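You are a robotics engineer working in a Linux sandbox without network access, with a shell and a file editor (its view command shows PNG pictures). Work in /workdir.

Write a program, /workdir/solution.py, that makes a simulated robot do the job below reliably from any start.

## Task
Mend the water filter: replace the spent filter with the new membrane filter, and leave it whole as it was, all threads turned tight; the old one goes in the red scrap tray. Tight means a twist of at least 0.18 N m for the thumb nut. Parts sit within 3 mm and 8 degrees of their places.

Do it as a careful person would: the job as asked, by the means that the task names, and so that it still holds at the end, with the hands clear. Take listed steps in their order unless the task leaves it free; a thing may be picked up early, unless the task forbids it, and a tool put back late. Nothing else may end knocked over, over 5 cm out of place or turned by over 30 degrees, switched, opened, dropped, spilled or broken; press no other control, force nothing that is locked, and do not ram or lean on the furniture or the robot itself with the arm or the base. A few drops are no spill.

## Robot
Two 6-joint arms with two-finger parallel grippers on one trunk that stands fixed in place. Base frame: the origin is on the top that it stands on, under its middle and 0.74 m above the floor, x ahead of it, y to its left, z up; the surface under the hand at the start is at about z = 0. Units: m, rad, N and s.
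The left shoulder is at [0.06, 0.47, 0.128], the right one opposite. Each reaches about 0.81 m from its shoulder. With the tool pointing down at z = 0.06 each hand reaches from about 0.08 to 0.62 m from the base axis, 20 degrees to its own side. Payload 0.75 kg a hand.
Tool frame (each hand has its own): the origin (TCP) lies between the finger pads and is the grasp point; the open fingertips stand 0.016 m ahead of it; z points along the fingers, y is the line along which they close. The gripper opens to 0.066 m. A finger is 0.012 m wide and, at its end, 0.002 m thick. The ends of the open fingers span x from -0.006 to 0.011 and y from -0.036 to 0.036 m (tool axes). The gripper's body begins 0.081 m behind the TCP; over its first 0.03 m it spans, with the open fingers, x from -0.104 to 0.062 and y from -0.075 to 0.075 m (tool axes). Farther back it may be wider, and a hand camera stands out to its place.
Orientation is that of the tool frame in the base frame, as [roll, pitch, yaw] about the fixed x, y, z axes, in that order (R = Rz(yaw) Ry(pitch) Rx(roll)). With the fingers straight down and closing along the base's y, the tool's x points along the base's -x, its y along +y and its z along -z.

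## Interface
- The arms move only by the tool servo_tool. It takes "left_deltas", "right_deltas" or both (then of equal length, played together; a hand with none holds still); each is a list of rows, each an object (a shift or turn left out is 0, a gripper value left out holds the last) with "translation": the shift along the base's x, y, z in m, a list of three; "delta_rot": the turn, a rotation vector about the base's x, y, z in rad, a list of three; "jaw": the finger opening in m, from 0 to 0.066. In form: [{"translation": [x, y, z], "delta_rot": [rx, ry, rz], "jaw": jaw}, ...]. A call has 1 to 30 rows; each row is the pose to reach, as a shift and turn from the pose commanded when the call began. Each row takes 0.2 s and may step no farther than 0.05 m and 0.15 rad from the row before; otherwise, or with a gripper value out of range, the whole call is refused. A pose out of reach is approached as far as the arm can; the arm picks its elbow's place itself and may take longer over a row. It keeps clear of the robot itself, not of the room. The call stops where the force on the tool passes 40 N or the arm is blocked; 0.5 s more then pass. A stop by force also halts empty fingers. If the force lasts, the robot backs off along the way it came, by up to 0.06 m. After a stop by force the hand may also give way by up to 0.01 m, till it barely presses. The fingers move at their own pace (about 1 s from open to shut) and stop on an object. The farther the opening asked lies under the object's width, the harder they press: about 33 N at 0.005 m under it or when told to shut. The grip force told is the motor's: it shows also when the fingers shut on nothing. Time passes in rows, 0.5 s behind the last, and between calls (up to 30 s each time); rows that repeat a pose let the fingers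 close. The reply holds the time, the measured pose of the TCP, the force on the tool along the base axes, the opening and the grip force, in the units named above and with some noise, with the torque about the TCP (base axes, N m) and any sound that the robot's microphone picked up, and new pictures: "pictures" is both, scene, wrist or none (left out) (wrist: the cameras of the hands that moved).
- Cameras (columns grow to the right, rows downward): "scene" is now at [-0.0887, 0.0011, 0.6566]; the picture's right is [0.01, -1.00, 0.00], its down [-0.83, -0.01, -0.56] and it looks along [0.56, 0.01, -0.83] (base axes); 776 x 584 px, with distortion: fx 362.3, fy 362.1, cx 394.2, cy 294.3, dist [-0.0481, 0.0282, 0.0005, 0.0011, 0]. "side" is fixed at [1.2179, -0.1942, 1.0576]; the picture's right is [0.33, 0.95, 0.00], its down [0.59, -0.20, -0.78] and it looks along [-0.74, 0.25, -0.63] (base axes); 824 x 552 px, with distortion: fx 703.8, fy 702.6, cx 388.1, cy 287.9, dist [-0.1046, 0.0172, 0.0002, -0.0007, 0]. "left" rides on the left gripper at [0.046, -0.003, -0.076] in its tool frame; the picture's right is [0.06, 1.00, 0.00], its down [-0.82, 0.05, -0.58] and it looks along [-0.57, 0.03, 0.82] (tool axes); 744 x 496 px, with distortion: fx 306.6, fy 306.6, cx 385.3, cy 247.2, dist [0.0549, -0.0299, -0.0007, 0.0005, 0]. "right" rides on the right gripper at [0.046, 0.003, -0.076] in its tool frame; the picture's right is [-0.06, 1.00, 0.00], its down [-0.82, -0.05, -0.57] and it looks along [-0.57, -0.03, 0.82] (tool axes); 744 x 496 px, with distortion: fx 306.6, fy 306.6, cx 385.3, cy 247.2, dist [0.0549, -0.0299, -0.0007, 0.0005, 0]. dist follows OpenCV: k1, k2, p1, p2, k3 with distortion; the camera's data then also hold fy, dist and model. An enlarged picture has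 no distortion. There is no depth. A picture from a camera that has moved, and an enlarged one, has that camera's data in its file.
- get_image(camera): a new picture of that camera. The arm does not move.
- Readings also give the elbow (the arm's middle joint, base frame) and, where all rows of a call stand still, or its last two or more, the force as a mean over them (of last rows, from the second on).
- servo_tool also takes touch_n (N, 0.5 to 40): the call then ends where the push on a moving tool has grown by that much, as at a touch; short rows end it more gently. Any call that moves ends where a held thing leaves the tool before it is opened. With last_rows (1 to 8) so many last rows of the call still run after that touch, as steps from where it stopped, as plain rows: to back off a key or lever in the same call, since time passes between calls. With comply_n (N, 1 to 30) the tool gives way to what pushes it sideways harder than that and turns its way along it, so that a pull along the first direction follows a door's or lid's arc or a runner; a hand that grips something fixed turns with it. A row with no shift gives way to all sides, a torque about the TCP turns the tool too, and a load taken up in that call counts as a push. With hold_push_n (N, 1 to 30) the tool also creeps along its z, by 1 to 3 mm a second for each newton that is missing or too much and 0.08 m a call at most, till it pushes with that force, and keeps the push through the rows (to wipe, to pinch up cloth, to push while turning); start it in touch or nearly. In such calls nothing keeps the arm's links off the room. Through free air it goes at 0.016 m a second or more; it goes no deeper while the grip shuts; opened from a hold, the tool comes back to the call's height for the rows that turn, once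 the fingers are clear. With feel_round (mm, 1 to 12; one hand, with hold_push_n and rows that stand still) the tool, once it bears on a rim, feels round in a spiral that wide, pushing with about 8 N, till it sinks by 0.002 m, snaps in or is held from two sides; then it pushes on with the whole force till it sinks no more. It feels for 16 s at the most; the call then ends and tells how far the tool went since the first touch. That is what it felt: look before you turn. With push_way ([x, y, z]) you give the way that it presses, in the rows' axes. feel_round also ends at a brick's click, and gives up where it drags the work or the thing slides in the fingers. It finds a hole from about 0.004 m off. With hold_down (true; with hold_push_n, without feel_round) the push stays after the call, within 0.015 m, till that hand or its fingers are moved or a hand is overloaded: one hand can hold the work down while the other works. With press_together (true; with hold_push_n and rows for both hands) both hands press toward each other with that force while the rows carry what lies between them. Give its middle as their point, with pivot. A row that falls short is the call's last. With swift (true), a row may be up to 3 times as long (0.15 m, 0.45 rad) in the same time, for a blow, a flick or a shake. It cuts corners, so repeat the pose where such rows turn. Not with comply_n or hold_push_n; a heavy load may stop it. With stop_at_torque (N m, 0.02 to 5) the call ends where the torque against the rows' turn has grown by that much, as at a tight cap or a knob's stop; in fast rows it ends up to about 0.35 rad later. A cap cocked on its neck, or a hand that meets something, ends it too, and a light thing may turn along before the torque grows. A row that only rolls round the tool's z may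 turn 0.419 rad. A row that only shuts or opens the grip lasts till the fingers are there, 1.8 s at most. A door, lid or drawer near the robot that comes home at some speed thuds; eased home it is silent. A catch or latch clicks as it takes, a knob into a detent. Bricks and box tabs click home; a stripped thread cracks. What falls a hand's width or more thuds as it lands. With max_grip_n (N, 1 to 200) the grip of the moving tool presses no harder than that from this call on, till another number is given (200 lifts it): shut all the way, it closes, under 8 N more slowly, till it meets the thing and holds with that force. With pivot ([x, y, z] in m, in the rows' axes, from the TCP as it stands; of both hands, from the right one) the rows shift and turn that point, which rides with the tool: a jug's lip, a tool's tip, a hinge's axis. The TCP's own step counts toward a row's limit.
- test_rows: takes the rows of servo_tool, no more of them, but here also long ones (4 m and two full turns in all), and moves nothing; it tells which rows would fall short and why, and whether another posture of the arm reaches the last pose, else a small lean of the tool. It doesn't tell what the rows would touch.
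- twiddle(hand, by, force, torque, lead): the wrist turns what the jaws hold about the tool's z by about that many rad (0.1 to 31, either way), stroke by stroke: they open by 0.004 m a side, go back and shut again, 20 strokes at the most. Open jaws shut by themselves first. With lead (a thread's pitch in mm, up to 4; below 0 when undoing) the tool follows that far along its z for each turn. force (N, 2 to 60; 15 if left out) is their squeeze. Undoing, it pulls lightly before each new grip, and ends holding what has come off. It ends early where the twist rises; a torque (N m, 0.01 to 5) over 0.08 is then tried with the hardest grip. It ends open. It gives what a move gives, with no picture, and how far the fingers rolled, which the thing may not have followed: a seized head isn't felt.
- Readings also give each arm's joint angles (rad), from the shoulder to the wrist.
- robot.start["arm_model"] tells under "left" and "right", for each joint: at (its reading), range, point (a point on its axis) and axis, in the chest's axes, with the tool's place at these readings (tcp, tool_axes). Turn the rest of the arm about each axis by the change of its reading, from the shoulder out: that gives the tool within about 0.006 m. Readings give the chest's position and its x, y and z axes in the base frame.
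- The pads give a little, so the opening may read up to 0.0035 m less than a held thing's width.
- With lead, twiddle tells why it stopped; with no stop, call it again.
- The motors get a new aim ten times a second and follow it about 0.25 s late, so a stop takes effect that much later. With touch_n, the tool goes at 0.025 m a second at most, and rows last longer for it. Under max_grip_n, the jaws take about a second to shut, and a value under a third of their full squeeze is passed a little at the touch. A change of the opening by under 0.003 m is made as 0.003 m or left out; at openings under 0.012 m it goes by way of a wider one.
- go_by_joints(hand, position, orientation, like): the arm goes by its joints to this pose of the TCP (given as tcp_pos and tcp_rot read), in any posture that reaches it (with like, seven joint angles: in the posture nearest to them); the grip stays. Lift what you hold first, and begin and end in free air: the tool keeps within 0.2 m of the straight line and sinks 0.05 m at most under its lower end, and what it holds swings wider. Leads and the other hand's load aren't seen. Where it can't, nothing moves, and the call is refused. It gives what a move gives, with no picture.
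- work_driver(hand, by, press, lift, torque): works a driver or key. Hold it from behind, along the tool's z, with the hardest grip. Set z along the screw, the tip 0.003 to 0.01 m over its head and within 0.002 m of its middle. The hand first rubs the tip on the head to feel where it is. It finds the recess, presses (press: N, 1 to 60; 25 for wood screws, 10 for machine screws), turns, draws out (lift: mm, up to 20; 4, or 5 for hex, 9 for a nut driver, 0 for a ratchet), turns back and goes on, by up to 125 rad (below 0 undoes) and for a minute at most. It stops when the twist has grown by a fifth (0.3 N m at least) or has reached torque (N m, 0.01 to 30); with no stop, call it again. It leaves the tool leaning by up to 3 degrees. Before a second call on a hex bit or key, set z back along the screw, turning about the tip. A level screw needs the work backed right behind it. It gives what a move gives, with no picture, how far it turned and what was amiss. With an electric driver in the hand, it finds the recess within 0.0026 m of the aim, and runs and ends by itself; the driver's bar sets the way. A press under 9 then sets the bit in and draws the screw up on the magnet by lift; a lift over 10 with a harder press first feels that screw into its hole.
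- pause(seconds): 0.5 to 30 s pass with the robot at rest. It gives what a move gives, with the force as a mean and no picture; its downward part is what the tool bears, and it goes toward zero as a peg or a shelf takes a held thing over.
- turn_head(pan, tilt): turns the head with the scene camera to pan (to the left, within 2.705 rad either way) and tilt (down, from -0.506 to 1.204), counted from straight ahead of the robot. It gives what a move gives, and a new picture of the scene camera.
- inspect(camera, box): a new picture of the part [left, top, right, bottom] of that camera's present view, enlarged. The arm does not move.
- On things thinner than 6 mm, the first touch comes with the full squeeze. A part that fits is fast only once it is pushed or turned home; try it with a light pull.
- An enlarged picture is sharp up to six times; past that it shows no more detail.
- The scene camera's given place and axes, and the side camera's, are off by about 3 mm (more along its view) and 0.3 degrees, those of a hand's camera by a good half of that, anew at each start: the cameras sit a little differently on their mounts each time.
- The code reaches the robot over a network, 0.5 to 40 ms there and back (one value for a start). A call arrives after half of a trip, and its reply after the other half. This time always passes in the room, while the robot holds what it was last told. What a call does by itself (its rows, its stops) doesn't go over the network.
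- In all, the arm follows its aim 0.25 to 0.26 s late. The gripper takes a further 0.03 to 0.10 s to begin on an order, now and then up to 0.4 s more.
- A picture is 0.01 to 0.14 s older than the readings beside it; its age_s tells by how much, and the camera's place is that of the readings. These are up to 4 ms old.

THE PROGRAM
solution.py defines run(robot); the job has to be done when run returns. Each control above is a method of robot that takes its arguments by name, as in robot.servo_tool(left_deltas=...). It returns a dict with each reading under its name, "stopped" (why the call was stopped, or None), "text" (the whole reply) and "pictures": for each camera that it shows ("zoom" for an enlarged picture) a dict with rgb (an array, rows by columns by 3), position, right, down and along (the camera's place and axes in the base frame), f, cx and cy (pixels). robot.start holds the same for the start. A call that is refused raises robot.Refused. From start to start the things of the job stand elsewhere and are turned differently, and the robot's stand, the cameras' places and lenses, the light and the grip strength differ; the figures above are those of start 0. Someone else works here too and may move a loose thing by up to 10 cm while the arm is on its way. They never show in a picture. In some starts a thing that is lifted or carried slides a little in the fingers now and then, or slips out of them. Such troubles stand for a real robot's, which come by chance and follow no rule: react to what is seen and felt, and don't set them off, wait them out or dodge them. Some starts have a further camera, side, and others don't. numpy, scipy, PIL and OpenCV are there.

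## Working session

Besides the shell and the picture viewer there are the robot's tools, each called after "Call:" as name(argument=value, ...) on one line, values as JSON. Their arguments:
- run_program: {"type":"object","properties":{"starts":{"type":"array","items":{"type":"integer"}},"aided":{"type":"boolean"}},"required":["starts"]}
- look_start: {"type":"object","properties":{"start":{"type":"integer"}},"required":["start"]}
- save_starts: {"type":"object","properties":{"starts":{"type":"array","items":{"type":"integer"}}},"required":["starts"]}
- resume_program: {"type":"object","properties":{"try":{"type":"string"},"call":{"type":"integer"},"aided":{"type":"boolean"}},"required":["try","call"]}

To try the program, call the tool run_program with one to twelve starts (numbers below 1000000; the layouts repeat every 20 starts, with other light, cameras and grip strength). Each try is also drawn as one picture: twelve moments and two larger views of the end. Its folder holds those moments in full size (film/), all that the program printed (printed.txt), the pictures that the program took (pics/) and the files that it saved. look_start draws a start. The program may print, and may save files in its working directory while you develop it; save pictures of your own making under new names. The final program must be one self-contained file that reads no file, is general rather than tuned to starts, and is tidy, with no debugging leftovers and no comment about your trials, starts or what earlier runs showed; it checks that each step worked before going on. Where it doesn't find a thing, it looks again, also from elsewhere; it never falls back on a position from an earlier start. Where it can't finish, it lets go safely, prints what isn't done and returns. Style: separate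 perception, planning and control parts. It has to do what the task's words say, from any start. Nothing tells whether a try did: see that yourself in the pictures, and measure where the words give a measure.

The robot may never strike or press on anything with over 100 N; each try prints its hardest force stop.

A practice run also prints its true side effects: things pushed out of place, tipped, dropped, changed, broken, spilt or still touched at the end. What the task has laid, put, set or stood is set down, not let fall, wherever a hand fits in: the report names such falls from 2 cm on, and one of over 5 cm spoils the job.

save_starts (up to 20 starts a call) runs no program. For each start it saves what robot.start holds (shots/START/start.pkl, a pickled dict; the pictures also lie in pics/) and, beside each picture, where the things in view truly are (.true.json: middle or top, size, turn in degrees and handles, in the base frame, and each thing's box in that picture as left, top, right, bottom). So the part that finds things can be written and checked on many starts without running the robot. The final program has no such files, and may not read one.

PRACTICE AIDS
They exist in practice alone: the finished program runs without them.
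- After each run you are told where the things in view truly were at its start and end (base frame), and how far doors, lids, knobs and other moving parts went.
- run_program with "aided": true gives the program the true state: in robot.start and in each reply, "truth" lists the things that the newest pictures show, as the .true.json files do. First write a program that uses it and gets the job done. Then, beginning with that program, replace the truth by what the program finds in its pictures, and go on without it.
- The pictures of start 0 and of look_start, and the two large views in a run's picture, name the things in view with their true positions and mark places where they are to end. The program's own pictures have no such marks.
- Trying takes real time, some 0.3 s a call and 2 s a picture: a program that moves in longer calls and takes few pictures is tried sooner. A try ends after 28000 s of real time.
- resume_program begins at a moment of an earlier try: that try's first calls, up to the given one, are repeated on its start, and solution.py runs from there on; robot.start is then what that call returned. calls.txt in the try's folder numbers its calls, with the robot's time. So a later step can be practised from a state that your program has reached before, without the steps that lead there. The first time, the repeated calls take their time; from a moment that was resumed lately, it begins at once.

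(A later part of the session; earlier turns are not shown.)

View /workdir/runs/013_start56/film.png

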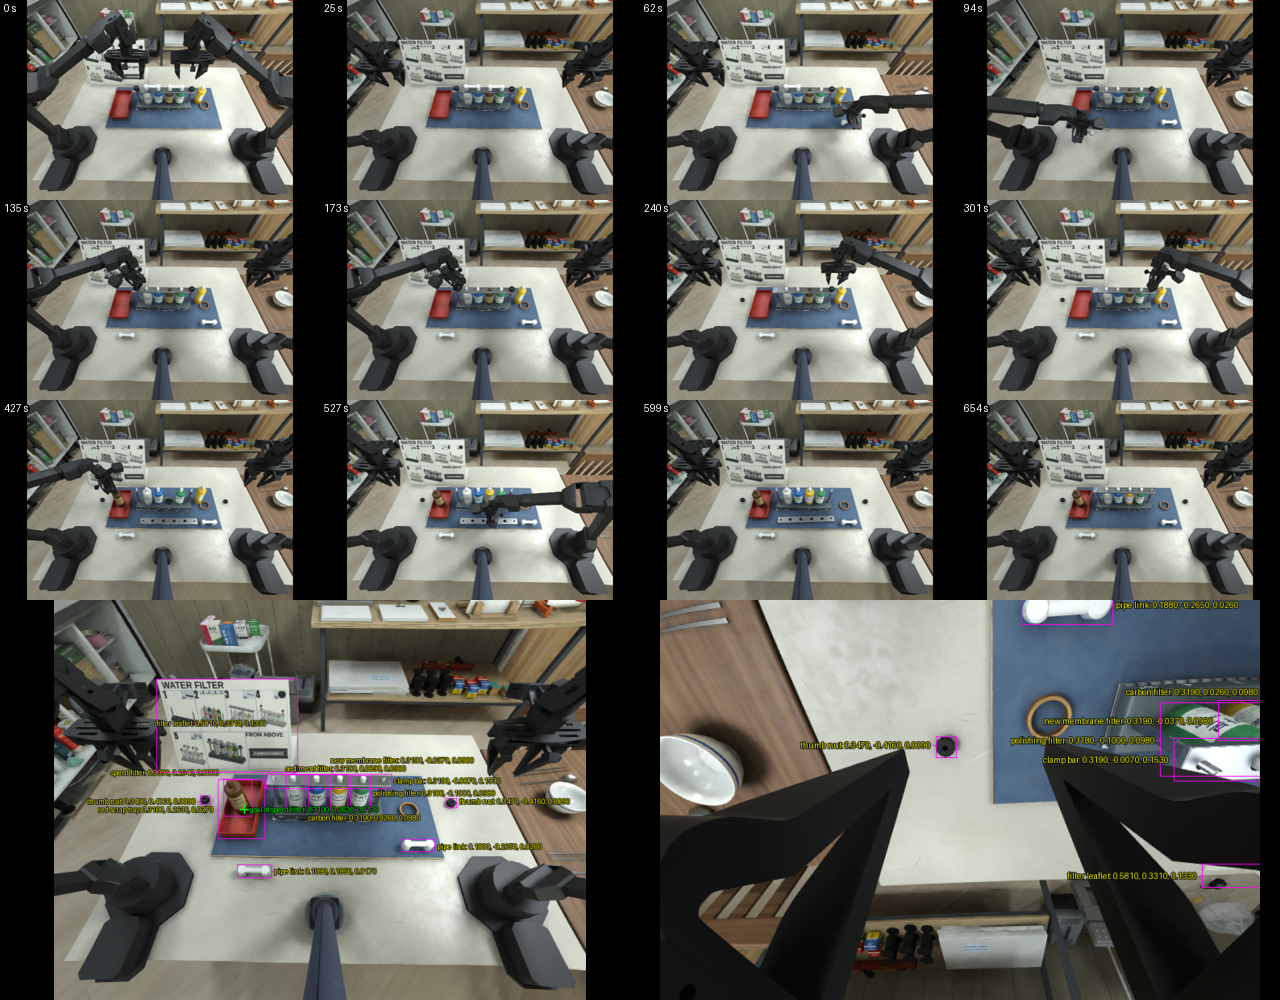

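```bash
cd /workdir; cat src/c_vision.py
```

```text
# ======================================================================================
# Perception: pictures, and fitting the solids' outlines to them
# ======================================================================================

class View:
    """A picture with its lens. Points and rays are in the camera's frame."""

    def __init__(self, picture):
        self.rgb = np.ascontiguousarray(picture["rgb"]).astype(np.float32)
        self.size = np.array(self.rgb.shape[1::-1])
        self.focal = np.array([picture["f"], picture.get("fy") or picture["f"]], float)
        self.centre = np.array([picture["cx"], picture["cy"]], float) - 0.5
        self.bend = np.array(picture["dist"], float) if picture.get("dist") is not None else np.zeros(5)
        axes = np.array([picture["right"], picture["down"], picture["along"]], float).T
        self.told = pose(picture["position"], Rotation.from_matrix(axes).as_matrix())
        self.place = self.told.copy()

    def distorted(self, flat):
        k1, k2, p1, p2, k3 = self.bend
        x, y = flat[..., 0], flat[..., 1]
        r2 = np.minimum(x * x + y * y, 2.6)
        radial = 1 + r2 * (k1 + r2 * (k2 + r2 * k3))
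        return np.stack([x * radial + 2 * p1 * x * y + p2 * (r2 + 2 * x * x),
                         y * radial + p1 * (r2 + 2 * y * y) + 2 * p2 * x * y], axis=-1)

    def project(self, points):
        flat = points[..., :2] / np.maximum(points[..., 2:], 1e-4)
        return self.distorted(flat) * self.focal + self.centre

    def rays(self, pixels):
        bent = (np.asarray(pixels, float) - self.centre) / self.focal
        flat = bent
        for _ in range(6 if self.bend.any() else 0):
            flat = flat + bent - self.distorted(flat)
        return unit(np.concatenate([flat, np.ones_like(flat[..., :1])], axis=-1))

    def pixels_of(self, world_points):
        return self.project(apply(inverse(self.place), world_points))

    def point_at(self, pixel, height):
        ray = self.rays(pixel) @ self.place[:3, :3].T
        return self.place[:3, 3] + ray * ((height - self.place[2, 3]) / ray[..., 2:])

    def contains(self, pixels, margin=3):
        return np.all((pixels > margin) & (pixels < self.size - 1 - margin), axis=-1)

    def colours(self, pixels):
        count = pixels.size // 2
        sheet = np.resize(np.asarray(pixels, np.float32), (count // 512 + 1, 512, 2))
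        found = cv2.remap(self.rgb, sheet, None, cv2.INTER_LINEAR, borderMode=cv2.BORDER_REPLICATE)
        return found.reshape(-1, 3)[:count].reshape(pixels.shape[:-1] + (3,))


def colour_features(rgb):
    """Redness, blueness and brightness, all on a log scale."""
    logs = np.log(np.asarray(rgb, np.float32) + 12)
    return np.stack([logs[..., 0] - logs[..., 1], logs[..., 2] - logs[..., 1], logs.max(-1)], axis=-1)


def likeness(features, material):
    """From 0 to 1: how well colours suit a material (an index, or one index for each colour)."""
    red, blue, red_spread, blue_spread, darkest, brightest = np.moveaxis(MATERIAL_TABLE[material], -1, 0)
    outside = np.maximum(np.maximum(darkest - features[..., 2], features[..., 2] - brightest), 0)
    return np.exp(-0.5 * (((features[..., 0] - red) / red_spread) ** 2
                          + ((features[..., 1] - blue) / blue_spread) ** 2 + (outside / 0.18) ** 2))


def cast(view, bodies, rays):
    """For each ray: the distance to the first solid, its material and the number of its body."""
    depth = np.full(len(rays), np.inf)
    material = np.full(len(rays), MATERIAL["unknown"])
    owner = np.full(len(rays), -1)
    for number, body in enumerate(bodies):
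        camera = inverse(body.place) @ view.place
        eye, local = camera[:3, 3], rays @ camera[:3, :3].T
        for solid in body.solids:
            offset = solid.middle - eye
            near = np.flatnonzero(offset @ offset - np.maximum(local @ offset, 0) ** 2 <= solid.radius ** 2)
            if len(near):
                reach = solid.hit(eye, local[near])
                closer = reach < depth[near]
                near = near[closer]
                depth[near], material[near], owner[near] = reach[closer], MATERIAL[solid.material], number
                if solid.label:
                    height = eye[2] + depth[near] * local[near, 2]
                    material[near[(height > solid.label[0]) & (height < solid.label[1])]] = MATERIAL["unknown"]
    return depth, material, owner


class Outline:
    """The points of the bodies' edges (or of 'only' some) that a view shows between two materials."""

    def __init__(self, view, bodies, spacing=4.0, only=None):
        points, steps, owners, solids = [], [], [], []
        for number, body in enumerate(bodies):
            eye = apply(inverse(body.place), view.place[:3, 3])
            for index, solid in enumerate(body.solids if only is None or body in only else []):
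                local, step = solid.edges(eye)
                points.append(local)
                steps.append(step)
                owners.append(np.full(len(local), number))
                solids.append(np.full(len(local), index))
        self.view, self.bodies = view, bodies
        self.points, self.owner, self.solid = np.vstack(points), np.concatenate(owners), np.concatenate(solids)
        seen = self.in_camera()
        pixels = view.project(seen)
        along = view.project(self.in_camera(self.points + np.vstack(steps))) - pixels
        length = norm(along) * (view.contains(pixels) & (seen[:, 2] > 0.4 * norm(seen)))
        keep = np.flatnonzero(np.diff(np.floor(np.cumsum(length) / spacing), prepend=0) > 0)
        normal = unit(along[keep]) @ np.array([[0, 1], [-1, 0]])
        probes = pixels[keep, None] + normal[:, None] * np.array([-2.4, -0.6, 0, 0.6, 2.4])[:, None]
        depth, material, _ = (a.reshape(-1, 5) for a in cast(view, bodies, view.rays(probes.reshape(-1, 2))))
        clear = ((depth[:, 2] > norm(seen[keep]) - 0.6 * MM) & (material[:, 1] != material[:, 3])
                 & (material[:, 0] == material[:, 1]) & (material[:, 3] == material[:, 4])
                 & np.all(material != MATERIAL["hidden"], axis=1))
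        self.index = keep = keep[clear]
        self.points, self.owner, self.solid = self.points[keep], self.owner[keep], self.solid[keep]
        self.pixels, self.normal, self.sides = pixels[keep], normal[clear], material[clear][:, [0, 4]]

    def in_camera(self, points=None):
        points = self.points if points is None else points
        frames = np.array([inverse(self.view.place) @ body.place for body in self.bodies])[self.owner]
        return np.einsum("nij,nj->ni", frames[:, :3, :3], points) + frames[:, :3, 3]

    def offsets(self):
        """How far each point has moved along its normal since the outline was made, in pixels."""
        return np.sum((self.view.project(self.in_camera()) - self.pixels) * self.normal, axis=1)

    def search(self, reach, keep=3):
        """Finds the likeliest steps of colour across each edge, within so many pixels."""
        pad = 5
        half = int(2 * reach) + pad
        across = np.arange(-half, half + 1) * 0.5
        line = self.pixels[:, None] + self.normal[:, None] * across[:, None]
        aside = self.normal[:, None, ::-1] * (1, -1)
        profile = sum(self.view.colours(line + k * aside) for k in (-1, 0, 1)) / 3
        slope = norm(profile[:, pad + 1:-pad + 3] + profile[:, pad:-pad + 2]
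                     - profile[:, pad - 2:-pad] - profile[:, pad - 3:-pad - 1]) / 2
        before, middle, after = slope[:, :-2], slope[:, 1:-1], slope[:, 2:]
        features = colour_features(profile)
        suits = (np.sqrt(likeness(features[:, 1:-2 * pad + 1], self.sides[:, :1]) + 0.002)
                 * np.sqrt(likeness(features[:, 2 * pad - 1:-1], self.sides[:, 1:]) + 0.002))
        score = suits * middle ** 2 / (middle ** 2 + 18 ** 2)
        score *= (middle >= before) & (middle > after) & self.view.contains(line[:, pad:-pad], 1)
        where = across[pad:-pad] + 0.25 * (before - after) / np.minimum(before - 2 * middle + after, -1e-6)
        best = np.argsort(-score, axis=1)[:, :keep]
        self.found, self.score = np.take_along_axis(where, best, 1), np.take_along_axis(score, best, 1)

    def match(self, blur):
        """For each point the miss to its likeliest step, in pixels, and how sure that is (0 to 1)."""
        miss = self.found - self.offsets()[:, None]
        weight = self.score / (1 + (miss / (2 * blur)) ** 2) ** 2
        best = np.argmax(weight, axis=1)[:, None]
        return np.take_along_axis(miss, best, 1)[:, 0], np.take_along_axis(weight, best, 1)[:, 0]

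    def gradients(self):
        """The points in the world, and the change of their offsets with a shift of them."""
        seen = self.in_camera()
        base = self.view.project(seen)
        slopes = [np.sum((self.view.project(seen + 1e-5 * axis) - base) * self.normal, axis=1) / 1e-5
                  for axis in np.eye(3)]
        return apply(self.view.place, seen), np.array(slopes).T @ self.view.place[:3, :3].T


class Freedom:
    """Views and bodies that may move as one, about a frame. 'spread' is how far, along and about its axes:
    six deviations, or the root of their covariance. Steps are counted in spreads."""

    def __init__(self, members, frame, spread):
        self.members = members
        self.frame = frame.copy()
        self.spread = np.diag(spread) if np.ndim(spread) == 1 else spread
        self.moved = np.zeros(6)
        self.cover = self.spread @ self.spread.T

    def move(self, step):
        shift, spin = np.split(self.spread @ step, 2)
        after = tidied(self.frame @ pose(shift, turn(spin)))
        for member in self.members:
            member.place = tidied(after @ inverse(self.frame) @ member.place)
        self.frame = after
        self.moved += step

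    def columns(self, outline, points, slopes):
        sign = np.array([body in self.members for body in outline.bodies], float)[outline.owner]
        sign -= outline.view in self.members
        axes = self.frame[:3, :3]
        return sign[:, None] * np.c_[slopes @ axes, np.cross(points - self.frame[:3, 3], slopes) @ axes] @ self.spread


class Layout:
    """Where some views and bodies are, so that they can be put back there."""

    def __init__(self, things):
        self.places = [(thing, thing.place) for thing in things]

    def restore(self):
        for thing, place in self.places:
            thing.place = place


def sweep(view, bodies, freedom, reach, only=None):
    """Tries many steps within a freedom's spread at once, and makes the one that meets most edges."""
    outline = Outline(view, bodies, 4.0, only)
    if len(outline.points):
        outline.search(reach, keep=4)
        steps = np.random.default_rng(0).normal(size=(1500, 6)) * np.linspace(0, 1.3, 1500)[:, None]
        offsets = steps @ freedom.columns(outline, *outline.gradients()).T
        met = outline.score / (1 + ((outline.found - offsets[..., None]) / (1 + reach / 12)) ** 2)
        freedom.move(steps[np.argmax(met.max(axis=2).sum(axis=1))])


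def fit(sights, freedoms, reaches=(12, 4), only=None):
    """Moves the freedoms till the outlines lie on the edges of the pictures; sights are (view, bodies)."""
    outlines = []
    for reach in reaches:
        outlines = [Outline(view, bodies, 4.0 if reach < 6 else 6.0, only) for view, bodies in sights]
        outlines = [outline for outline in outlines if len(outline.points)]
        for outline in outlines:
            outline.search(reach)
        for blur in np.geomspace(reach / 2, max(reach / 10, 0.4), 6):
            matrix, pull = np.eye(6 * len(freedoms)), -np.concatenate([freedom.moved for freedom in freedoms])
            for outline in outlines:
                miss, weight = outline.match(blur)
                points, slopes = outline.gradients()
                rows = np.hstack([freedom.columns(outline, points, slopes) for freedom in freedoms])
                weighted = rows.T * weight / (3 * blur) ** 2
                matrix += weighted @ rows
                pull += weighted @ miss
            cover = np.linalg.inv(matrix)
            for number, freedom in enumerate(freedoms):
                own = slice(6 * number, 6 * number + 6)
                freedom.move(cover[own] @ pull)
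                freedom.cover = freedom.spread @ cover[own, own] @ freedom.spread.T
    return outlines


def on_edges(outlines, bodies):
    """For each point of the bodies' outlines, whether it lies on a fitting edge."""
    hits = [np.zeros(0, bool)]
    for outline in outlines:
        miss, weight = outline.match(0.8)
        mine = np.array([body in bodies for body in outline.bodies])[outline.owner]
        hits.append(((np.abs(miss) < 1.2) & (weight > 0.1))[mine])
    return np.concatenate(hits)


def agreement(outlines, bodies):
    """The share of the bodies' outline that lies on fitting edges, and the number of such points."""
    hits = on_edges(outlines, bodies)
    return (float(hits.mean()) if len(hits) else 0.0), int(hits.sum())


def coarse_turn(view, bodies, reach):
    """The view's place, turned by up to so many radians till the colours lie where the bodies put them."""
    grid = np.stack(np.meshgrid(np.arange(6, view.size[0], 12.0), np.arange(6, view.size[1], 12.0)), -1)
    rays = view.rays(grid.reshape(-1, 2))
    _, material, _ = cast(view, bodies, rays)
    known = material > MATERIAL["hidden"]
    rays, material = rays[known], material[known]
    small = cv2.resize(view.rgb, None, fx=0.25, fy=0.25, interpolation=cv2.INTER_AREA)
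    features = colour_features(small)
    maps = np.array([likeness(features, m) for m in range(len(MATERIALS))])
    maps = (maps + 0.03) / (maps.mean(axis=(1, 2), keepdims=True) + 0.03)
    maps = np.log(maps) * (likeness(features, MATERIAL["black"]) < 0.5)
    maps = np.pad(maps, ((0, 0), (1, 1), (1, 1)))
    best, span = np.zeros(3), reach
    while span > 0.25 * DEG:
        steps = np.linspace(-span, span, 7)
        trials = best + np.stack(np.meshgrid(steps, steps, steps), -1).reshape(-1, 3)
        cells = view.project(rays @ Rotation.from_rotvec(trials).as_matrix()) / 4 + 1.125
        columns = np.clip(cells[..., 0].astype(int), 0, maps.shape[2] - 1)
        rows = np.clip(cells[..., 1].astype(int), 0, maps.shape[1] - 1)
        best, span = trials[np.argmax(maps[material, rows, columns].sum(axis=1))], span * 0.4
    return view.place @ pose(rotation=turn(best))


def unlike_table(features, material):
    """From 0 to 1: how well colours stand out as a material's from the pale table, as this picture shows that."""
    told = MATERIAL_TABLE[MATERIAL["table"], :2]
    pale = np.minimum(3 * likeness(features, MATERIAL["table"]), 1)
    table = np.median(features[pale > 0.9, :2], axis=0) if np.mean(pale > 0.9) > 0.15 else told
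    way = MATERIAL_TABLE[material, :2] - told
    return 1 - pale * np.clip(1.3 - 2 * (features[..., :2] - table) @ way / (way @ way), 0, 1)


class Evidence:
    """Where a picture shows a material that the known bodies do not account for."""

    CELL = 3

    def __init__(self, view, bodies, material):
        small = cv2.resize(view.rgb, tuple(view.size // self.CELL), interpolation=cv2.INTER_AREA)
        self.view, self.scale = view, view.size / small.shape[1::-1]
        cells = grid(np.arange(small.shape[1]), np.arange(small.shape[0]))
        depth, known, _ = cast(view, bodies, view.rays((cells + 0.5) * self.scale - 0.5))
        self.depth, known = depth.reshape(small.shape[:2]), known.reshape(small.shape[:2])
        features = colour_features(small)
        self.wanted = np.minimum(3 * likeness(features, MATERIAL[material]), 1) * unlike_table(features, MATERIAL[material])
        self.odds = self.wanted - likeness(features, known) * (known > MATERIAL["table"]) * self.wanted

    def score(self, points, normals, size):
        """How well sets of surface points (the last two axes) lie in a patch of that material, about so large."""
        facing = np.sum((self.view.place[:3, 3] - points) * normals, axis=-1) > 0
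        seen = apply(inverse(self.view.place), points)
        pixels = self.view.project(seen)
        window = int(3 * size / np.median(norm(seen)) * self.view.focal[0] / self.CELL) + 3
        odds = self.odds - 0.7 * cv2.blur(self.wanted, (window, window))
        column, row = np.moveaxis(np.clip(pixels / self.scale, 0, np.array(odds.shape[::-1]) - 1).astype(int), -1, 0)
        shown = self.view.contains(pixels) & (seen[..., 2] > 0) & (self.depth[row, column] > norm(seen) - 8 * MM)
        return np.sum(odds[row, column] * shown * facing, axis=-1) / (1 + np.sum(facing, axis=-1))


def shown_colours(view, bodies, points):
    """The colour features at points of the bodies' surfaces, and which of them the view shows."""
    seen = apply(inverse(view.place), points)
    pixels = view.project(seen)
    shown = view.contains(pixels) & (seen[:, 2] > 0) & (cast(view, bodies, unit(seen))[0] > norm(seen) - 2 * MM)
    return colour_features(view.colours(pixels)), shown
```

```bash
cd /workdir; cat src/d_scene.py; cat mock.py | head -60; cat /tmp/ed1.py
```

```text
# ======================================================================================
# Perception: the scene, with where each thing is believed to be
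# ======================================================================================

FITTED, LOOSE, HELD, LOST = "fitted", "loose", "held", "lost"
STANDING = np.eye(4)
SIDES = {"left": 1, "right": -1}

# Where a part is pinched, above its underside, and how wide it is there; how much deeper the middle
# of the pads goes; and whether it is a level pipe there, which can also be taken from the side
Grasp = collections.namedtuple("Grasp", "height width depth pipe", defaults=(0.0, False))
# The height at which a part begins to enter its seat, how far to the side it may then be,
# and how far from its middle its two openings are
Entry = collections.namedtuple("Entry", "height play span")


class Part(Body):
    """A thing that can move. 'seat' is its place in the rack's frame. 'rests' are the ways it
    can lie on a flat top, each with the turn after which it looks the same (0: any turn).
    'lay_by' is the spot, in the rack's frame, near which it is best put aside."""

    def __init__(self, name, solids, material, rests, seat=None, grasp=None, entry=None, lay_by=None):
        super().__init__(name, solids)
        self.material, self.rests, self.seat = material, rests, seat
        self.grasp, self.entry, self.lay_by = grasp, entry, lay_by
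        self.state = LOST if seat is None else FITTED
        self.points = self.skin()
        low, high = self.points.min(0), self.points.max(0)
        self.middle, self.size = (low + high) / 2, float(np.median(high - low))
        self.round = rests[0][1] == 0

    @property
    def centre(self):
        return apply(self.place, self.middle)

    @property
    def tilt(self):
        return angle_between(self.place[:3, 2], EZ)

    @property
    def stands(self):
        return self.tilt < 20 * DEG

    def level(self, way):
        """The height of the opening that is the last to get anywhere on the way up (1) or down (-1)."""
        return self.place[2, 3] - way * abs(self.place[2, 1]) * self.entry.span

    def stand_in(self, place):
        """A twin of the part at a place where it is going to be."""
        twin = copy.copy(self)
        twin.place = place
        return twin

    def core(self, count=100):
        """Some points just under the surface where that has the part's own colour, and its normals there."""
        points = np.vstack([solid.skin() for solid in self.solids if solid.material == self.material])
        low, high = self.solids[0].label or (np.inf, np.inf)
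        points = points[(points[:, 2] < low) | (points[:, 2] > high)]
        points = points[np.random.default_rng(0).permutation(len(points))[:count]]
        body = Body(self.name, self.solids)
        normals = unit(np.array([body.distance(points + MM * axis) - body.distance(points - MM * axis)
                                 for axis in np.eye(3)]).T)
        return points - 2 * MM * normals, normals


def on_its_side(axis, height):
    return pose((0, 0, height), turn(axis * np.pi / 2))


def new_filter(name, colour, seat=None, lay_by=(-0.08, 0.17, 0)):
    rests = [(STANDING, 0), (on_its_side(EY, FILTER_RADIUS), 2 * np.pi)]
    return Part(name, filter_solids(colour), colour, rests, seat, Grasp(0.138, 2 * NIPPLE_RADIUS),
                Entry(BASE_TOP, 2 * MM, 0), lay_by)


def level_freedom(members, position, shift, spin=0.0):
    return Freedom(members, pose(position), [shift, shift, 0, 0, 0, spin])


def camera_freedom(view):
    """A fixed camera may be a little off its told place."""
    spread, error = np.repeat([3 * MM, 0.3 * DEG], 3), inverse(view.told) @ view.place
    freedom = Freedom([view], view.place, spread)
    freedom.moved = np.r_[error[:3, 3], turn_vector(error[:3, :3])] / spread
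    return freedom


class Scene:
    def __init__(self):
        self.board = Body("board", board_solids())
        self.rack = Body("rack", rack_solids())
        self.tray = Part("scrap tray", tray_solids(), "red", [(STANDING, np.pi)])
        self.fresh = new_filter("new filter", FRESH, lay_by=(-0.065, -0.30, 0))
        self.bar = Part("clamp bar", bar_solids(), "steel", [(STANDING, np.pi)], pose((0, 0, BAR_Z)),
                        Grasp(0.0085, BAR_SIZE[0]), Entry(STUD_TOP, 1.2 * MM, STUD_Y), (-0.12, -0.035, 0))
        self.studs, self.nuts, self.links = {}, {}, {}
        for side, sign in SIDES.items():
            self.studs[side] = Part(f"{side} stud", stud_solids(), "screw", [(STANDING, 0)],
                                    pose((0, sign * STUD_Y, BAR_Z)))
            self.nuts[side] = Part(f"{side} thumb nut", nut_solids(), "black",
                                   [(STANDING, 0), (on_its_side(EY, NUT_RADIUS), np.pi)],
                                   pose((0, sign * STUD_Y, NUT_Z)), Grasp(0.0115, 2 * NUT_RADIUS),
                                   Entry(STUD_TOP, 1.0 * MM, 0), (0.03, sign * 0.41, 0))
            self.links[side] = Part(f"{side} pipe link", link_solids(), "white",
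                                    [(STANDING, np.pi), (on_its_side(EY, 0.0125), 2 * np.pi)],
                                    pose((0, sign * PITCH, LINK_Z)), Grasp(PIPE_Z, 2 * PIPE_RADIUS, 0.0076, True),
                                    Entry(FOOT_Z + FILTER_HEIGHT, 1.3 * MM, PITCH / 2), (-0.13, sign * 0.23 - 0.035, 0))
        self.filters = [new_filter("spent filter" if colour == SPENT else f"{colour} filter", colour, np.eye(4))
                        for colour in FITTED_COLOURS]
        self.spent = self.filters[FITTED_COLOURS.index(SPENT)]
        self.parts = [self.tray, self.fresh, self.bar, *self.filters,
                      *self.studs.values(), *self.nuts.values(), *self.links.values()]
        self.stock(FITTED_COLOURS)
        for part in self.assembly()[1:]:
            part.place = self.seat_of(part)
        self.rack_doubt = 3 * MM
        self.label_votes = np.zeros(180)
        self.arms = []

    def stock(self, colours):
        """Gives the filters their slots, from left to right."""
        self.filters.sort(key=lambda part: colours.index(part.material))
        for part, y in zip(self.filters, SLOT_YS):
            part.seat = pose((0, y, FOOT_Z))
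            part.place = self.seat_of(part)
        self.fresh.seat = self.spent.seat

    def put_rack(self, place):
        step = place @ inverse(self.rack.place)
        for body in self.assembly():
            body.place = tidied(step @ body.place)

    def seat_of(self, part):
        return self.rack.place @ part.seat

    def assembly(self):
        return [self.rack] + [part for part in self.parts if part.state == FITTED]

    def bodies(self, without=()):
        things = [self.board, self.rack] + [part for part in self.parts if part.state != LOST]
        return [thing for thing in things if thing not in without]

    def screens(self, without=None):
        """The robot's hands and the foot of its mast, which hide what is behind them."""
        return [Body("mast", mast_foot_solids())] + [Body("hand", gripper_solids() + finger_solids(arm.width), arm.pose)
                                                     for arm in self.arms if arm is not without]

    def loose(self):
        return [part for part in self.parts if part.state == LOOSE]

    def ring(self):
        return Body("ring", self.board.solids[-1:], self.board.place)

    def in_slots(self):
        """The filters that are in the rack, from left to right."""
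        return [self.fresh if part is self.spent and self.fresh.state == FITTED else part for part in self.filters]

    def mat_margin(self, points):
        """How far points lie inside the mat's edge."""
        return np.min(MAT_SIZE / 2 - np.abs(apply(inverse(self.board.place), points)[..., :2]), axis=-1)

    def rack_freedom(self, doubt):
        return level_freedom(self.assembly(), self.rack.place[:3, 3], doubt, doubt / STUD_Y)

    def engaged(self, part):
        """Whether a part is on or in its seat, with all its openings."""
        return norm((part.place - self.seat_of(part))[:2, 3]) < 5 * MM and part.level(-1) < part.entry.height - 2 * MM

    def has_room(self, part):
        """Whether a loose part is clear of the other things; the board's ring and the tray are hollow."""
        others = self.bodies([part, self.board, self.tray] + [self.spent] * (part is self.tray))
        return all(body.distance(apply(part.place, part.points)).min() > -4 * MM for body in others)

    def in_tray(self, part):
        return bool(np.all(np.abs(apply(inverse(self.tray.place), part.centre)[:2]) < np.array(TRAY_SIZE[:2]) / 2))

    def mat_in(self, view):
        """Rough places of the board's blue mat in a picture of the whole table; either end of it may be hidden."""
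        cells = grid(np.arange(0.0, 0.8, 0.004), np.arange(-0.7, 0.7, 0.004), [MAT_TOP]).reshape(350, 200, 3)
        pixels = view.pixels_of(cells)
        blue = (likeness(colour_features(view.colours(pixels)), MATERIAL["mat"]) > 0.1) & view.contains(pixels)
        blue = cv2.morphologyEx(blue.astype(np.uint8), cv2.MORPH_OPEN, np.ones((4, 4)))
        count, labels, sizes, _ = cv2.connectedComponentsWithStats(cv2.dilate(blue, np.ones((5, 5))))
        if count < 2:
            return []
        patch = cells[(labels == 1 + np.argmax(sizes[1:, -1])) & (blue > 0)]
        (x, y), sides, angle = cv2.minAreaRect(patch[:, :2].astype(np.float32))
        middle = upright((x, y, 0), wrapped(4 * angle * DEG) / 4)
        return [middle @ pose(EY * end * (MAT_SIZE[1] - max(sides)) / 2) for end in (0, 1, -1)]

    def find_board(self, view):
        """Puts the board where it fits a picture of the whole table best: near its last place, or on the blue."""
        trials = []
        for self.board.place in [self.board.place] + self.mat_in(view):
            view.place = view.told
            freedoms = [camera_freedom(view), level_freedom([self.board], self.board.place[:3, 3], 0.02, 0.05)]
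            count = agreement(fit([(view, [self.board])], freedoms, (24, 12, 6)), [self.board])[1]
            trials.append((count, Layout([view, self.board])))
        max(trials, key=lambda trial: trial[0])[1].restore()

    def survey(self, view):
        """Finds the board and the rack in a picture of the whole table, and tells whether it did."""
        before = Layout([self.board] + self.assembly())
        self.find_board(view)
        board, eye = self.board.place, view.place
        for spot in sorted(grid(*[np.arange(-3, 4) * 0.04] * 2, [0]), key=norm):
            self.board.place, view.place = board, eye
            self.put_rack(board @ pose(spot))
            for doubt, reaches in ((0.03, (24, 12, 6)), (0.005, (6, 3))):
                freedoms = [camera_freedom(view), level_freedom([self.board], board[:3, 3], 0.005, 0.02)]
                outlines = fit([(view, self.bodies())], freedoms + [self.rack_freedom(doubt)], reaches)
                if self.spent.state == FITTED:
                    self.stock(self.colours_in_rack(view))
            if agreement(outlines, [self.board])[0] > 0.35 and agreement(outlines, self.assembly())[0] > 0.5:
                self.rack_doubt = 3 * MM
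                return True
        before.restore()
        return False

    def register(self, view):
        """Corrects the place of a fixed camera by what it shows, and gives the outlines in it."""
        return fit([(view, self.bodies())], [camera_freedom(view)], (12, 6, 3))

    def colours_in_rack(self, view):
        angle, z = grid(np.arange(24) * np.pi / 12, [0.024, 0.030, 0.106, 0.112]).T
        ring = np.c_[FILTER_RADIUS * np.cos(angle), FILTER_RADIUS * np.sin(angle), z]
        suits = []
        for part in self.filters:
            features, shown = shown_colours(view, self.bodies(), apply(part.place, ring))
            suits.append([likeness(features[shown], MATERIAL[colour]).sum() for colour in FITTED_COLOURS])
        return [FITTED_COLOURS[index] for index in linear_sum_assignment(suits, maximize=True)[1]]

    def candidates(self, evidence, part, around, reach, count):
        """Resting places of a part, within reach of a point, at which its colour shows; best first."""
        step = max(min(part.size / 5, 0.012), reach / 45)
        span = np.arange(-reach, reach + step, step)
        spots = grid(around[0] + span, around[1] + span, [0.0])
        spots = spots[apply(inverse(self.board.place), spots)[:, 0] < MAT_SIZE[0] / 2 + 0.03]
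        spots[:, 2] = MAT_TOP * (self.mat_margin(spots) > 0)
        found = []
        points, normals = part.core()
        for rest, period in part.rests:
            for yaw in np.arange(-period / 2, period / 2 + 0.01, 15 * DEG):
                place = upright((0, 0, 0), yaw) @ rest
                place = shifted(place, -apply(place, part.middle) * (1, 1, 0))
                score = evidence.score(spots[:, None] + apply(place, points), normals @ place[:3, :3].T, part.size)
                for _ in range(3):
                    best = np.argmax(score)
                    found.append((score[best], shifted(place, spots[best]), spots[best], id(rest)))
                    score[norm(spots - spots[best]) < part.size] = -1
        chosen = []
        for trial in sorted(found, key=lambda trial: -trial[0]):
            if trial[0] > 0.04 and all(norm(trial[2] - c[2]) > part.size or trial[3] != c[3] for c in chosen):
                chosen.append(trial)
        return [trial[1] for trial in chosen[:count]]

    def find(self, view, part):
        """Searches a picture for a part: in its seat, near its last place and all over the table.
        Tells whether it is there."""
        bodies = self.bodies([part]) + self.screens() + [part]
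        evidence = Evidence(view, bodies[:-1], part.material)
        trials = [(place, LOOSE) for around, reach in ((part.centre, 0.15), (self.board.place[:3, 3], 0.45))
                  for place in self.candidates(evidence, part, around, reach, 4)]
        if part.seat is not None and not any(other.seat is part.seat for other in self.assembly()[1:]):
            trials.append((self.seat_of(part), FITTED))
        best = (0.0, part.place, part.state)
        for part.place, state in trials:
            scale = view.focal[0] / norm(part.centre - view.place[:3, 3])
            for doubt in (0.012, 0.006):
                freedom = level_freedom([part], part.centre, doubt, 12 * doubt)
                if state == FITTED:
                    freedom = Freedom([part], part.place, [0.5 * MM, 0.5 * MM, doubt / 2, 0, 0, 0])
                sweep(view, bodies, freedom, min(2.5 * doubt * scale, 50), [part])
            share, count = agreement(fit([(view, bodies)], [freedom], (6, 3), [part]), [part])
            framed = view.contains(view.pixels_of(apply(part.place, part.points))).mean() > 0.8
            if share > 0.62 and count >= 12 and framed and (state == FITTED or self.has_room(part)):
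                best = max(best, (share * count ** 0.3, part.place, state), key=lambda trial: trial[0])
        score, part.place, part.state = best
        return score > 0

    def read_label(self, view):
        """Adds what a picture shows of the new filter's label, and turns the filter's frame so that
        the label faces its -x. Tells how uncertain that turn still is."""
        angles = np.arange(180) * 2 * DEG
        z, angle = grid(np.linspace(*LABEL_HEIGHTS, 9)[1:-1], angles).T
        out = np.c_[np.cos(angle), np.sin(angle), 0 * z]
        points = apply(self.fresh.place, out * FILTER_RADIUS + np.outer(z, EZ))
        features, shown = shown_colours(view, self.bodies() + self.screens(), points)
        eye = apply(inverse(self.fresh.place), view.place[:3, 3]) * (1, 1, 0)
        facing = np.clip(np.sum(unit(eye - out * FILTER_RADIUS) * out, axis=1) - 0.3, 0, 0.5)
        yellow = np.clip((features[:, 0] - features[:, 1] - 0.25) / 0.3, 0, 1)
        sharpness = view.focal[0] / norm(self.fresh.centre - view.place[:3, 3]) / 500
        self.label_votes += np.mean(((1 - 2 * yellow) * facing * shown).reshape(180, -1), axis=1) * sharpness
        label = np.where(np.abs(wrapped(angles - np.pi)) < LABEL_HALF_ANGLE, 1.0, -1.0)
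        scores = np.array([np.roll(label, shift) @ self.label_votes for shift in range(180)])
        best = int(np.argmax(scores))
        self.fresh.place = self.fresh.place @ upright((0, 0, 0), angles[best])
        self.label_votes = np.roll(self.label_votes, -best)
        return float(np.abs(wrapped(angles[scores > scores[best] - 0.6] - angles[best])).max())


Fit = collections.namedtuple("Fit", "count share rack_share outlines layout cover surprising")


class Sighting:
    """The search for where a hand was when it took a picture. 'riders' move with it, the fingers first;
    'doubt' is the covariance of its expected pose; free() gives the freedoms of parts that may be a little off."""

    def __init__(self, scene, view, bodies, riders, doubt, free):
        self.scene, self.view, self.bodies, self.free = scene, view, bodies, free
        self.fingers, self.riders = riders[0], [view] + riders
        self.fixed = [body for body in bodies if body not in riders]
        self.spread = 1.5 * np.linalg.cholesky(doubt)
        self.expected = Layout([view] + bodies)
        self.best = None

    def move_hand(self, step):
        for rider in self.riders:
            rider.place = tidied(step @ rider.place)

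    def refine(self, spread, rack_doubt, surprising=False):
        """Fits everything from where it now is, and keeps the result if it is clearly the best so far."""
        scene, hand = self.scene, Freedom(self.riders, pose(self.fingers.place[:3, 3]), spread)
        reaches = (24, 12, 6, 3) if norm(hand.spread[:3]).max() > 2 * MM else (12, 6, 3)
        outlines = fit([(self.view, self.bodies)], [hand, scene.rack_freedom(rack_doubt), *self.free()], reaches)
        share, count = agreement(outlines, self.fixed)
        if self.best is None or count > 1.05 * self.best.count + 10:
            rack_hits = on_edges(outlines, scene.assembly())
            self.best = Fit(count, share, rack_hits.mean() if len(rack_hits) > 40 else 1.0, outlines,
                            Layout([self.view] + self.bodies), hand.cover, surprising)

    def near_expected(self, widening):
        self.expected.restore()
        spin = widening * norm(self.spread[3:]).max()
        if spin > 0.8 * DEG:
            self.move_hand(coarse_turn(self.view, self.bodies, 2.5 * spin) @ inverse(self.view.place))
        self.refine(widening * self.spread, widening * self.scene.rack_doubt, widening > 1)

    def guesses(self):
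        """Tries one guess after the other. The rack's long edges tell little about a shift along it."""
        yield self.near_expected(1)
        self.best.layout.restore()
        sweep(self.view, self.bodies, self.scene.rack_freedom(2.5 * MM), 20, self.scene.assembly())
        yield self.refine(self.spread, 0.5 * MM)
        yield self.near_expected(3)
        self.best.layout.restore()
        tool = self.fingers.place
        for distance in np.array([6, -6, 12, -12, 18, -18]) * MM:
            self.expected.restore()
            self.move_hand(shifted(tool, self.scene.rack.place[:3, 1] * distance) @ inverse(self.fingers.place))
            yield self.refine(np.repeat([4 * MM, 1 * DEG], 3), self.scene.rack_doubt, surprising=True)

    def search(self):
        """Puts all things where the picture shows them and gives that fit; None if it is not as expected."""
        for _ in self.guesses():
            if self.best.share > 0.5 and self.best.rack_share > 0.7:
                break
        believed = self.best.share > 0.5 and self.best.count > 50
        (self.best.layout if believed else self.expected).restore()
        return self.best if believed else None
"""A kinematic stand-in robot: catches crashes and planning failures before a real run. No hand pictures."""
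import pickle, sys, os, json, numpy as np, shutil
from scipy.spatial.transform import Rotation as Rot
G={'__name__':'sol'}; exec(compile(open('/workdir/solution.py').read(),'solution.py','exec'),G); globals().update({k:v for k,v in G.items() if not k.startswith('__')})
class Mock:
    class Refused(Exception): pass
    def __init__(s,start):
        s.start=pickle.load(open(f'/workdir/shots/{start}/start.pkl','rb'))
        s.K={h:Chain(s.start['arm_model'][h],pose(s.start['chest position']),g) for h,g in SIDES.items()}
        s.q={h:s.K[h].zero.copy() for h in s.K}; s.aim={h:s.q[h].copy() for h in s.K}; s.w={h:.066 for h in s.K}; s.t=0; s.M={}; s.nutz={h:NUT_Z for h in s.K}; s.on={h:True for h in s.K}; s.pics=0
        for h in s.K: s.M[h]=inverse(s.fk(h,s.q[h]))@View(s.start['pictures'][h]).told
    def fk(s,h,q): return s.K[h].forward(q)[0]
    def reply(s,**k):
        r=dict(stopped=None,text='',clock=s.t,pictures={})
        for h in s.K:
            T=s.fk(h,s.q[h]); q=np.zeros(7); q[JOINTS]=s.q[h]
            r.update({h+'_tcp_pos':list(T[:3,3]),h+'_tcp_rot':list(Rot.from_matrix(T[:3,:3]).as_euler('xyz')),h+'_force':[0,0,0],h+'_torque':[0,0,0],h+'_grip_width':s.w[h],h+'_gripper_force':0.,h+'_joint angles':list(q)})
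        r['heard']=getattr(s,'snd',None); s.snd=None
        r.update(k); return r
    def step(s,h,aim):
        s.aim[h]=aim; free=aim-Lag.SAG*s.K[h].forward(aim)[1][2,:6]; old=s.q[h]
        q=np.clip(old,free-Lag.FRICTION,free+Lag.FRICTION)
        J=G['JOB']; H=J.hands[h]; S=J.scene; stop=None
        if H.held:
            P=s.fk(h,q)@H.hold; part=H.held; near=norm((P-S.seat_of(part))[:2,3])<0.02
            lo,hi=(part.seat[2,3] if near else MAT_TOP+TRAY_FLOOR*(norm((P-S.tray.place)[:2,3])<.05)),9
            if part in S.nuts.values() and near:
                if not s.on[h] and P[2,3]<THREAD_Z and S.fresh.state=='fitted': s.on[h]=True; s.nutz[h]=THREAD_Z
                if s.on[h]:
                    d=s.K[h].sign*(q[5]-old[5])*THREAD_LEAD/2/np.pi
                    if s.nutz[h]+d<NUT_Z-1e-9 and d<0: q[5]=old[5]+(q[5]-old[5])*(NUT_Z-s.nutz[h])/d; stop='torque'; d=NUT_Z-s.nutz[h]
                    s.nutz[h]+=d; lo=hi=s.nutz[h]
                    if lo>THREAD_Z+.0002: s.on[h]=False; hi=9; s.nutz[h]=0
            z=np.clip(P[2,3],lo,hi)
            if part.grasp.pipe and near and P[2,3]<lo-.01 and not H.snapped: s.snd='snap'
            if z!=P[2,3]:
                q=q.copy()
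                if abs((s.fk(h,old)@H.hold)[2,3]-z)<3e-4: q[:5]=old[:5]; P=s.fk(h,q)@H.hold
                q[1]+=(z-P[2,3])/s.K[h].forward(q)[1][2,1]
        s.q[h]=q; s.minel=min(getattr(s,'minel',9),q[2]); return stop
    def servo_tool(s,**kw):
        stop=None
        for h in s.K:
            rows=kw.get(h+'_deltas')
            if not rows: continue
            assert len(rows)<=30
            T0=s.fk(h,s.aim[h]); P=T0
            for row in rows:
                T=nudged(T0,np.r_[row.get('translation',[0,0,0]),row.get('delta_rot',[0,0,0])])
                v=turn_vector(P[:3,:3].T@T[:3,:3]); assert norm((T-P)[:3,3])<=.05 and norm(v)<=(.419 if norm(v[:2])<.003 else .15),v
                st=s.step(h,s.K[h].solve(T,s.aim[h])); P=T; s.t+=.2
                if 'jaw' in row:
                    s.t+=.8; s.w[h]=row['jaw']
                    if row['jaw']<.005:
                        J=G['JOB']; c=[p for p in J.scene.parts if p.grasp and p.state!='lost' and norm(apply(p.place,EZ*p.grasp.height)-apply(s.fk(h,s.q[h]),PAD))<.014]
                        s.w[h]=(J.hands[h].held or c[0]).grasp.width-.002
                if st and 'stop_at_torque' in kw: stop=st; s.aim[h]=s.q[h]; break
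        s.t+=.5
        return s.reply(stopped=stop)
    def pic(s,camera):
import re
def sub(f,a,b,n=1):
    s=open(f).read(); assert s.count(a)>=1,(f,a); assert n!=1 or s.count(a)==1,(f,a,s.count(a)); open(f,'w').write(s.replace(a,b))
def between(f,a,b,new):
    s=open(f).read(); i=s.index(a); j=s.index(b,i) if b else len(s); open(f,'w').write(s[:i]+new+s[j:])
```

```bash
cd /workdir; export OMP_NUM_THREADS=1; for s in 40 41 42 43 44 45 46 47 48 49 50 57; do echo -n "011_$s: "; awk '/===== 7/{f=1} /===== 8/{f=0} f&&/ go /{printf "%s ", $NF}' runs/011_start$s/trace.txt; echo; done; for s in 52 53 54 55 56 58 59 60 64 67 68 77; do echo -n "012_$s: "; awk '/===== 7/{f=1} /===== 8/{f=0} f&&/ go /{printf "%s ", $NF}' runs/012_start$s/trace.txt; echo; done; sed -n 60,100p mock.py; awk 'length>120{print FILENAME": "FNR": "length}' src/[a-i]_*.py; python3 -m pyflakes --version; python3 -m pylint --version
```

```text
011_40: 0 0 1 0 0 0 1 
011_41: 0 0 0 1 
011_42: 0 0 0 0 
011_43: 0 0 0 0 
011_44: 
011_45: 0 0 0 1 
011_46: 0 0 0 0 
011_47: 0 0 0 0 
011_48: 1 0 0 1 
011_49: 0 0 1 0 
011_50: 0 0 0 0 
011_57: 0 0 0 1 
012_52: 0 0 0 1 
012_53: 0 0 0 0 
012_54: 0 0 0 1 
012_55: 0 0 0 0 
012_56: 0 0 0 0 0 0 1 
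012_58: 0 0 0 1 
012_59: 0 1 0 0 
012_60: 0 0 0 1 
012_64: 0 1 0 0 
012_67: 0 0 0 0 
012_68: 0 0 0 1 
012_77: 0 0 0 0 
    def pic(s,camera):
        p=dict(s.start['pictures'][camera]); s.pics+=1
        if camera in s.K:
            T=s.fk(camera,s.q[camera])@s.M[camera]; p.update(position=T[:3,3],right=T[:3,0],down=T[:3,1],along=T[:3,2])
        return p
    def get_image(s,camera): return dict(stopped=None,text='',pictures={camera:s.pic(camera)})
    def inspect(s,camera,box): return dict(stopped=None,text='',pictures={'zoom':s.pic(camera)})
    def go_by_joints(s,hand,position,orientation,like=None):
        s.step(hand,s.K[hand].solve(pose(position,Rot.from_euler('xyz',orientation).as_matrix()),s.q[hand])); return s.reply()
    def turn_head(s,**kw): return dict(s.reply(),pictures={'scene':s.pic('scene')})
    def pause(s,**kw): return s.reply()
def locate(h,view,parts=()):
    h.view,h.fingers=view,Body('fingers',finger_solids(h.arm.width)); h.ride(h.arm.pose); return True
Hand.locate=locate; Hand.sees=lambda h,p:True
class NoPng:
    def __getattr__(s,k): return (lambda *a:(0,None)) if k=='imencode' else getattr(cv2,k)
G['cv2']=NoPng()
for n in sys.argv[1:]:
    d='/tmp/mock_start%d'%(900000+int(n) if int(n)<1000 else int(n)); shutil.rmtree(d,ignore_errors=True); os.makedirs(d); os.chdir(d)
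    m=Mock(int(n)%20); G['run'](m); G['install']=lambda:None; print(n,'pictures',m.pics,'min elbow %.2f'%m.minel,'leans',[l.split()[-1] for l in open('trace.txt') if ' go ' in l and int(l.split()[-1])>3],flush=True)
os.system('rm -f /workdir/ck/9000*')
src/c_vision.py: 300: 124
src/e_arm.py: 74: 125
src/f_plan.py: 114: 123
src/f_plan.py: 117: 124
src/f_plan.py: 232: 125
src/f_plan.py: 236: 122
src/g_hand.py: 71: 123
src/h_job.py: 112: 122
python3.13: No module named pyflakes
python3.13: No module named pylint
```

```bash
cd /workdir; export OMP_NUM_THREADS=1; ./build.sh dev 99; python3 mock.py 0 4 2>&1 | tail -12; grep -n "=====\| go " /tmp/mock_start900000/trace.txt | awk '/===== 7/{f=1} /===== 9/{f=0} f' | cut -c1-200; diff src_v4/f_plan.py src/f_plan.py
```

```text
The right thumb nut is tight: 0.42 N m.
The left thumb nut is tight: 0.42 N m.
calls 717 clock 951.7000000000442 real 25
0 pictures 136 min elbow 0.67 leans ['10', '10', '15', '15', '10', '10']
The right thumb nut is tight: 0.42 N m.
The left thumb nut is tight: 0.42 N m.
calls 727 clock 955.9000000000445 real 28
4 pictures 136 min elbow 0.56 leans ['10', '10', '30', '30', '10', '10']
280:#296 t416 ===== 7 put the new filter in
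281:#297 t420 l go [-81.3 373.1 299.0] miss [-0.8 0.4 1.0][-0.1 -0.3 -0.0] q [ 0.51 -0.47  1.78  0.    1.83  0.51] lean 0
282:#298 t424 r go [-20.7 -299.3 221.6] miss [0.9 0.7 -3.6][-0.4 0.6 -0.0] q [ 0.61 -0.22  1.84 -0.    1.52 -0.73] lean 1
285:#300 t429 r go [-42.4 -235.8 219.2] miss [0.2 0.3 -1.2][-0.2 0.2 -0.0] q [ 0.81 -0.14  1.76  0.    1.52  1.46] lean 0
288:#302 t433 r go [-8.1 -259.6 201.6] miss [0.1 -0.1 -0.6][-0.1 0.1 0.0] q [ 0.68 -0.1   1.78  0.    1.47  0.65] lean 0
298:#311 t444 r go [2.7 -31.0 210.6] miss [-0.3 -0.5 3.7][0.4 -0.2 -0.0] q [1.02 0.6  0.74 0.   1.81 1.03] lean 0
316:#329 t458 ===== 8 put the clamp bar back
317:#331 t467 r go [-119.7 -39.6 72.6] miss [-0.0 -0.1 -0.8][-0.1 0.0 0.0] q [ 1.22  0.3   1.71  0.07  0.97 -0.39] lean 10
327:#340 t477 r go [0.1 1.1 217.5] miss [-0.1 -0.2 1.5][0.1 -0.1 -0.0] q [ 1.03  0.58  0.76  0.09  1.65 -0.53] lean 10
329:#342 t482 l go [-0.2 260.6 239.3] miss [0.7 -0.6 -3.3][0.4 0.5 -0.0] q [ 0.68 -0.08  1.63 -0.    1.59 -0.89] lean 1
6c6
< PAD = np.array([0.0025, 0.0, 0.009])
---
> PAD, FINGERTIPS = np.array([0.0025, 0.0, 0.009]), np.array([0.0037, 0.0, 0.0163])
13,15c13,14
<     """The robot's own mast and shoulders, and whatever stands beyond the board."""
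<     robot = [Round([(0.062, 0), (0.062, 0.04)], "hidden", pose((0.02, 0, 0)), False),
<              Round([(0.04, 0), (0.04, 0.8)], "hidden", pose((0.015, 0, 0)), False)]
---
>     """The robot's own mast and shoulders, and the leaflet that leans back beyond the board."""
>     robot = mast_foot_solids() + [Round([(0.04, 0), (0.04, 0.8)], "hidden", pose((0.015, 0, 0)), False)]
17c16,17
<     beyond = block(0.6, 1.6, 0, 0.28, "hidden", (MAT_SIZE[0] / 2 + 0.32, 0), False)
---
>     beyond = Hull([(MAT_SIZE[0] / 2 + x, y, z) for x, z in ((0.005, 0), (0.165, 0.28), (0.6, 0.28), (0.6, 0))
>                    for y in (-0.8, 0.8)], "hidden", False)
146a147,173
>     def slides(self, bar):
>         """The shifts, shortest first, that take the bar over the top it lies on to where it can be gripped."""
>         scene = self.scene
>         things = scene.bodies([bar]) + keep_outs(scene)
>         outline = apply(raised(bar.place, MM), bar.points[::8])
>         gaps = lambda shift: np.array([thing.distance(outline + shift).min() for thing in things])
>         least = np.minimum(gaps(0) - 0.5 * MM, 3 * MM)
>         tool = bar.place @ pose(EZ * bar.grasp.height, pointing_down(np.pi / 2)) @ pose(-PAD)
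>         shifts = grid(np.arange(-14, 15) * 0.005, np.arange(-6, 7) * 0.03, [0])
>         for shift in sorted(shifts, key=lambda shift: norm(shift * (1, 0.5, 0))):
>             if ((scene.mat_margin(bar.centre + shift) > 0.015) == (bar.place[2, 3] > MAT_TOP / 2)
>                     and self.clearance([shifted(tool, shift)], [self.gripper], [bar])[0] > 0.016
>                     and all(np.all(gaps(shift * share) > least) for share in (0.25, 0.5, 0.75, 1))):
>                 yield shift
> 
>     def hook(self, bar, shift):
>         """The tool's pose in the bar's frame, with the shut fingertips at a hole, that serves for this shift."""
>         around = np.arange(0, 360, 45) * DEG
>         options = grid(SLOT_YS, around, around, np.arange(0, 40, 5) * DEG)
>         for y, heading, way, lean in sorted(options, key=lambda option: option[3] + 3 * abs(option[0])):
>             rotation = turn(lean * turn(EZ * way)[:, 0]) @ pointing_down(heading)
>             hook = pose((0, y, BAR_SIZE[2]), rotation) @ pose(-FINGERTIPS)
>             tools = [bar.place @ hook, shifted(bar.place @ hook, shift)]
>             if all(self.reaches(tool, HOVER) for tool in tools) and self.roomy(tools, self.load(0), bar):
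>                 return hook
>         return None
> 
198c225
<         for x, y, spin in grid(np.arange(-0.24, 0.12, 0.01), np.arange(-0.45, 0.46, 0.01),
---
>         for x, y, spin in grid(np.arange(-0.24, 0.06, 0.01), np.arange(-0.45, 0.46, 0.01),
205c232
<                 options.append((norm(place[:2, 3] - liked[:2]) + 0.01 * abs(spin) + 0.4 * hard_to_see, len(options), place))
---
>                 options.append((norm(place[:2, 3] - liked[:2]) + 0.01 * abs(spin) + 0.12 * hard_to_see, len(options), place))
210c237
<                     and self.clearance([tool], load, ground=False, also=taken)[0] > 0.014):
---
>                     and self.clearance([tool, drawn_back(tool, HOVER)], load, ground=False, also=taken).min() > 0.014):
```

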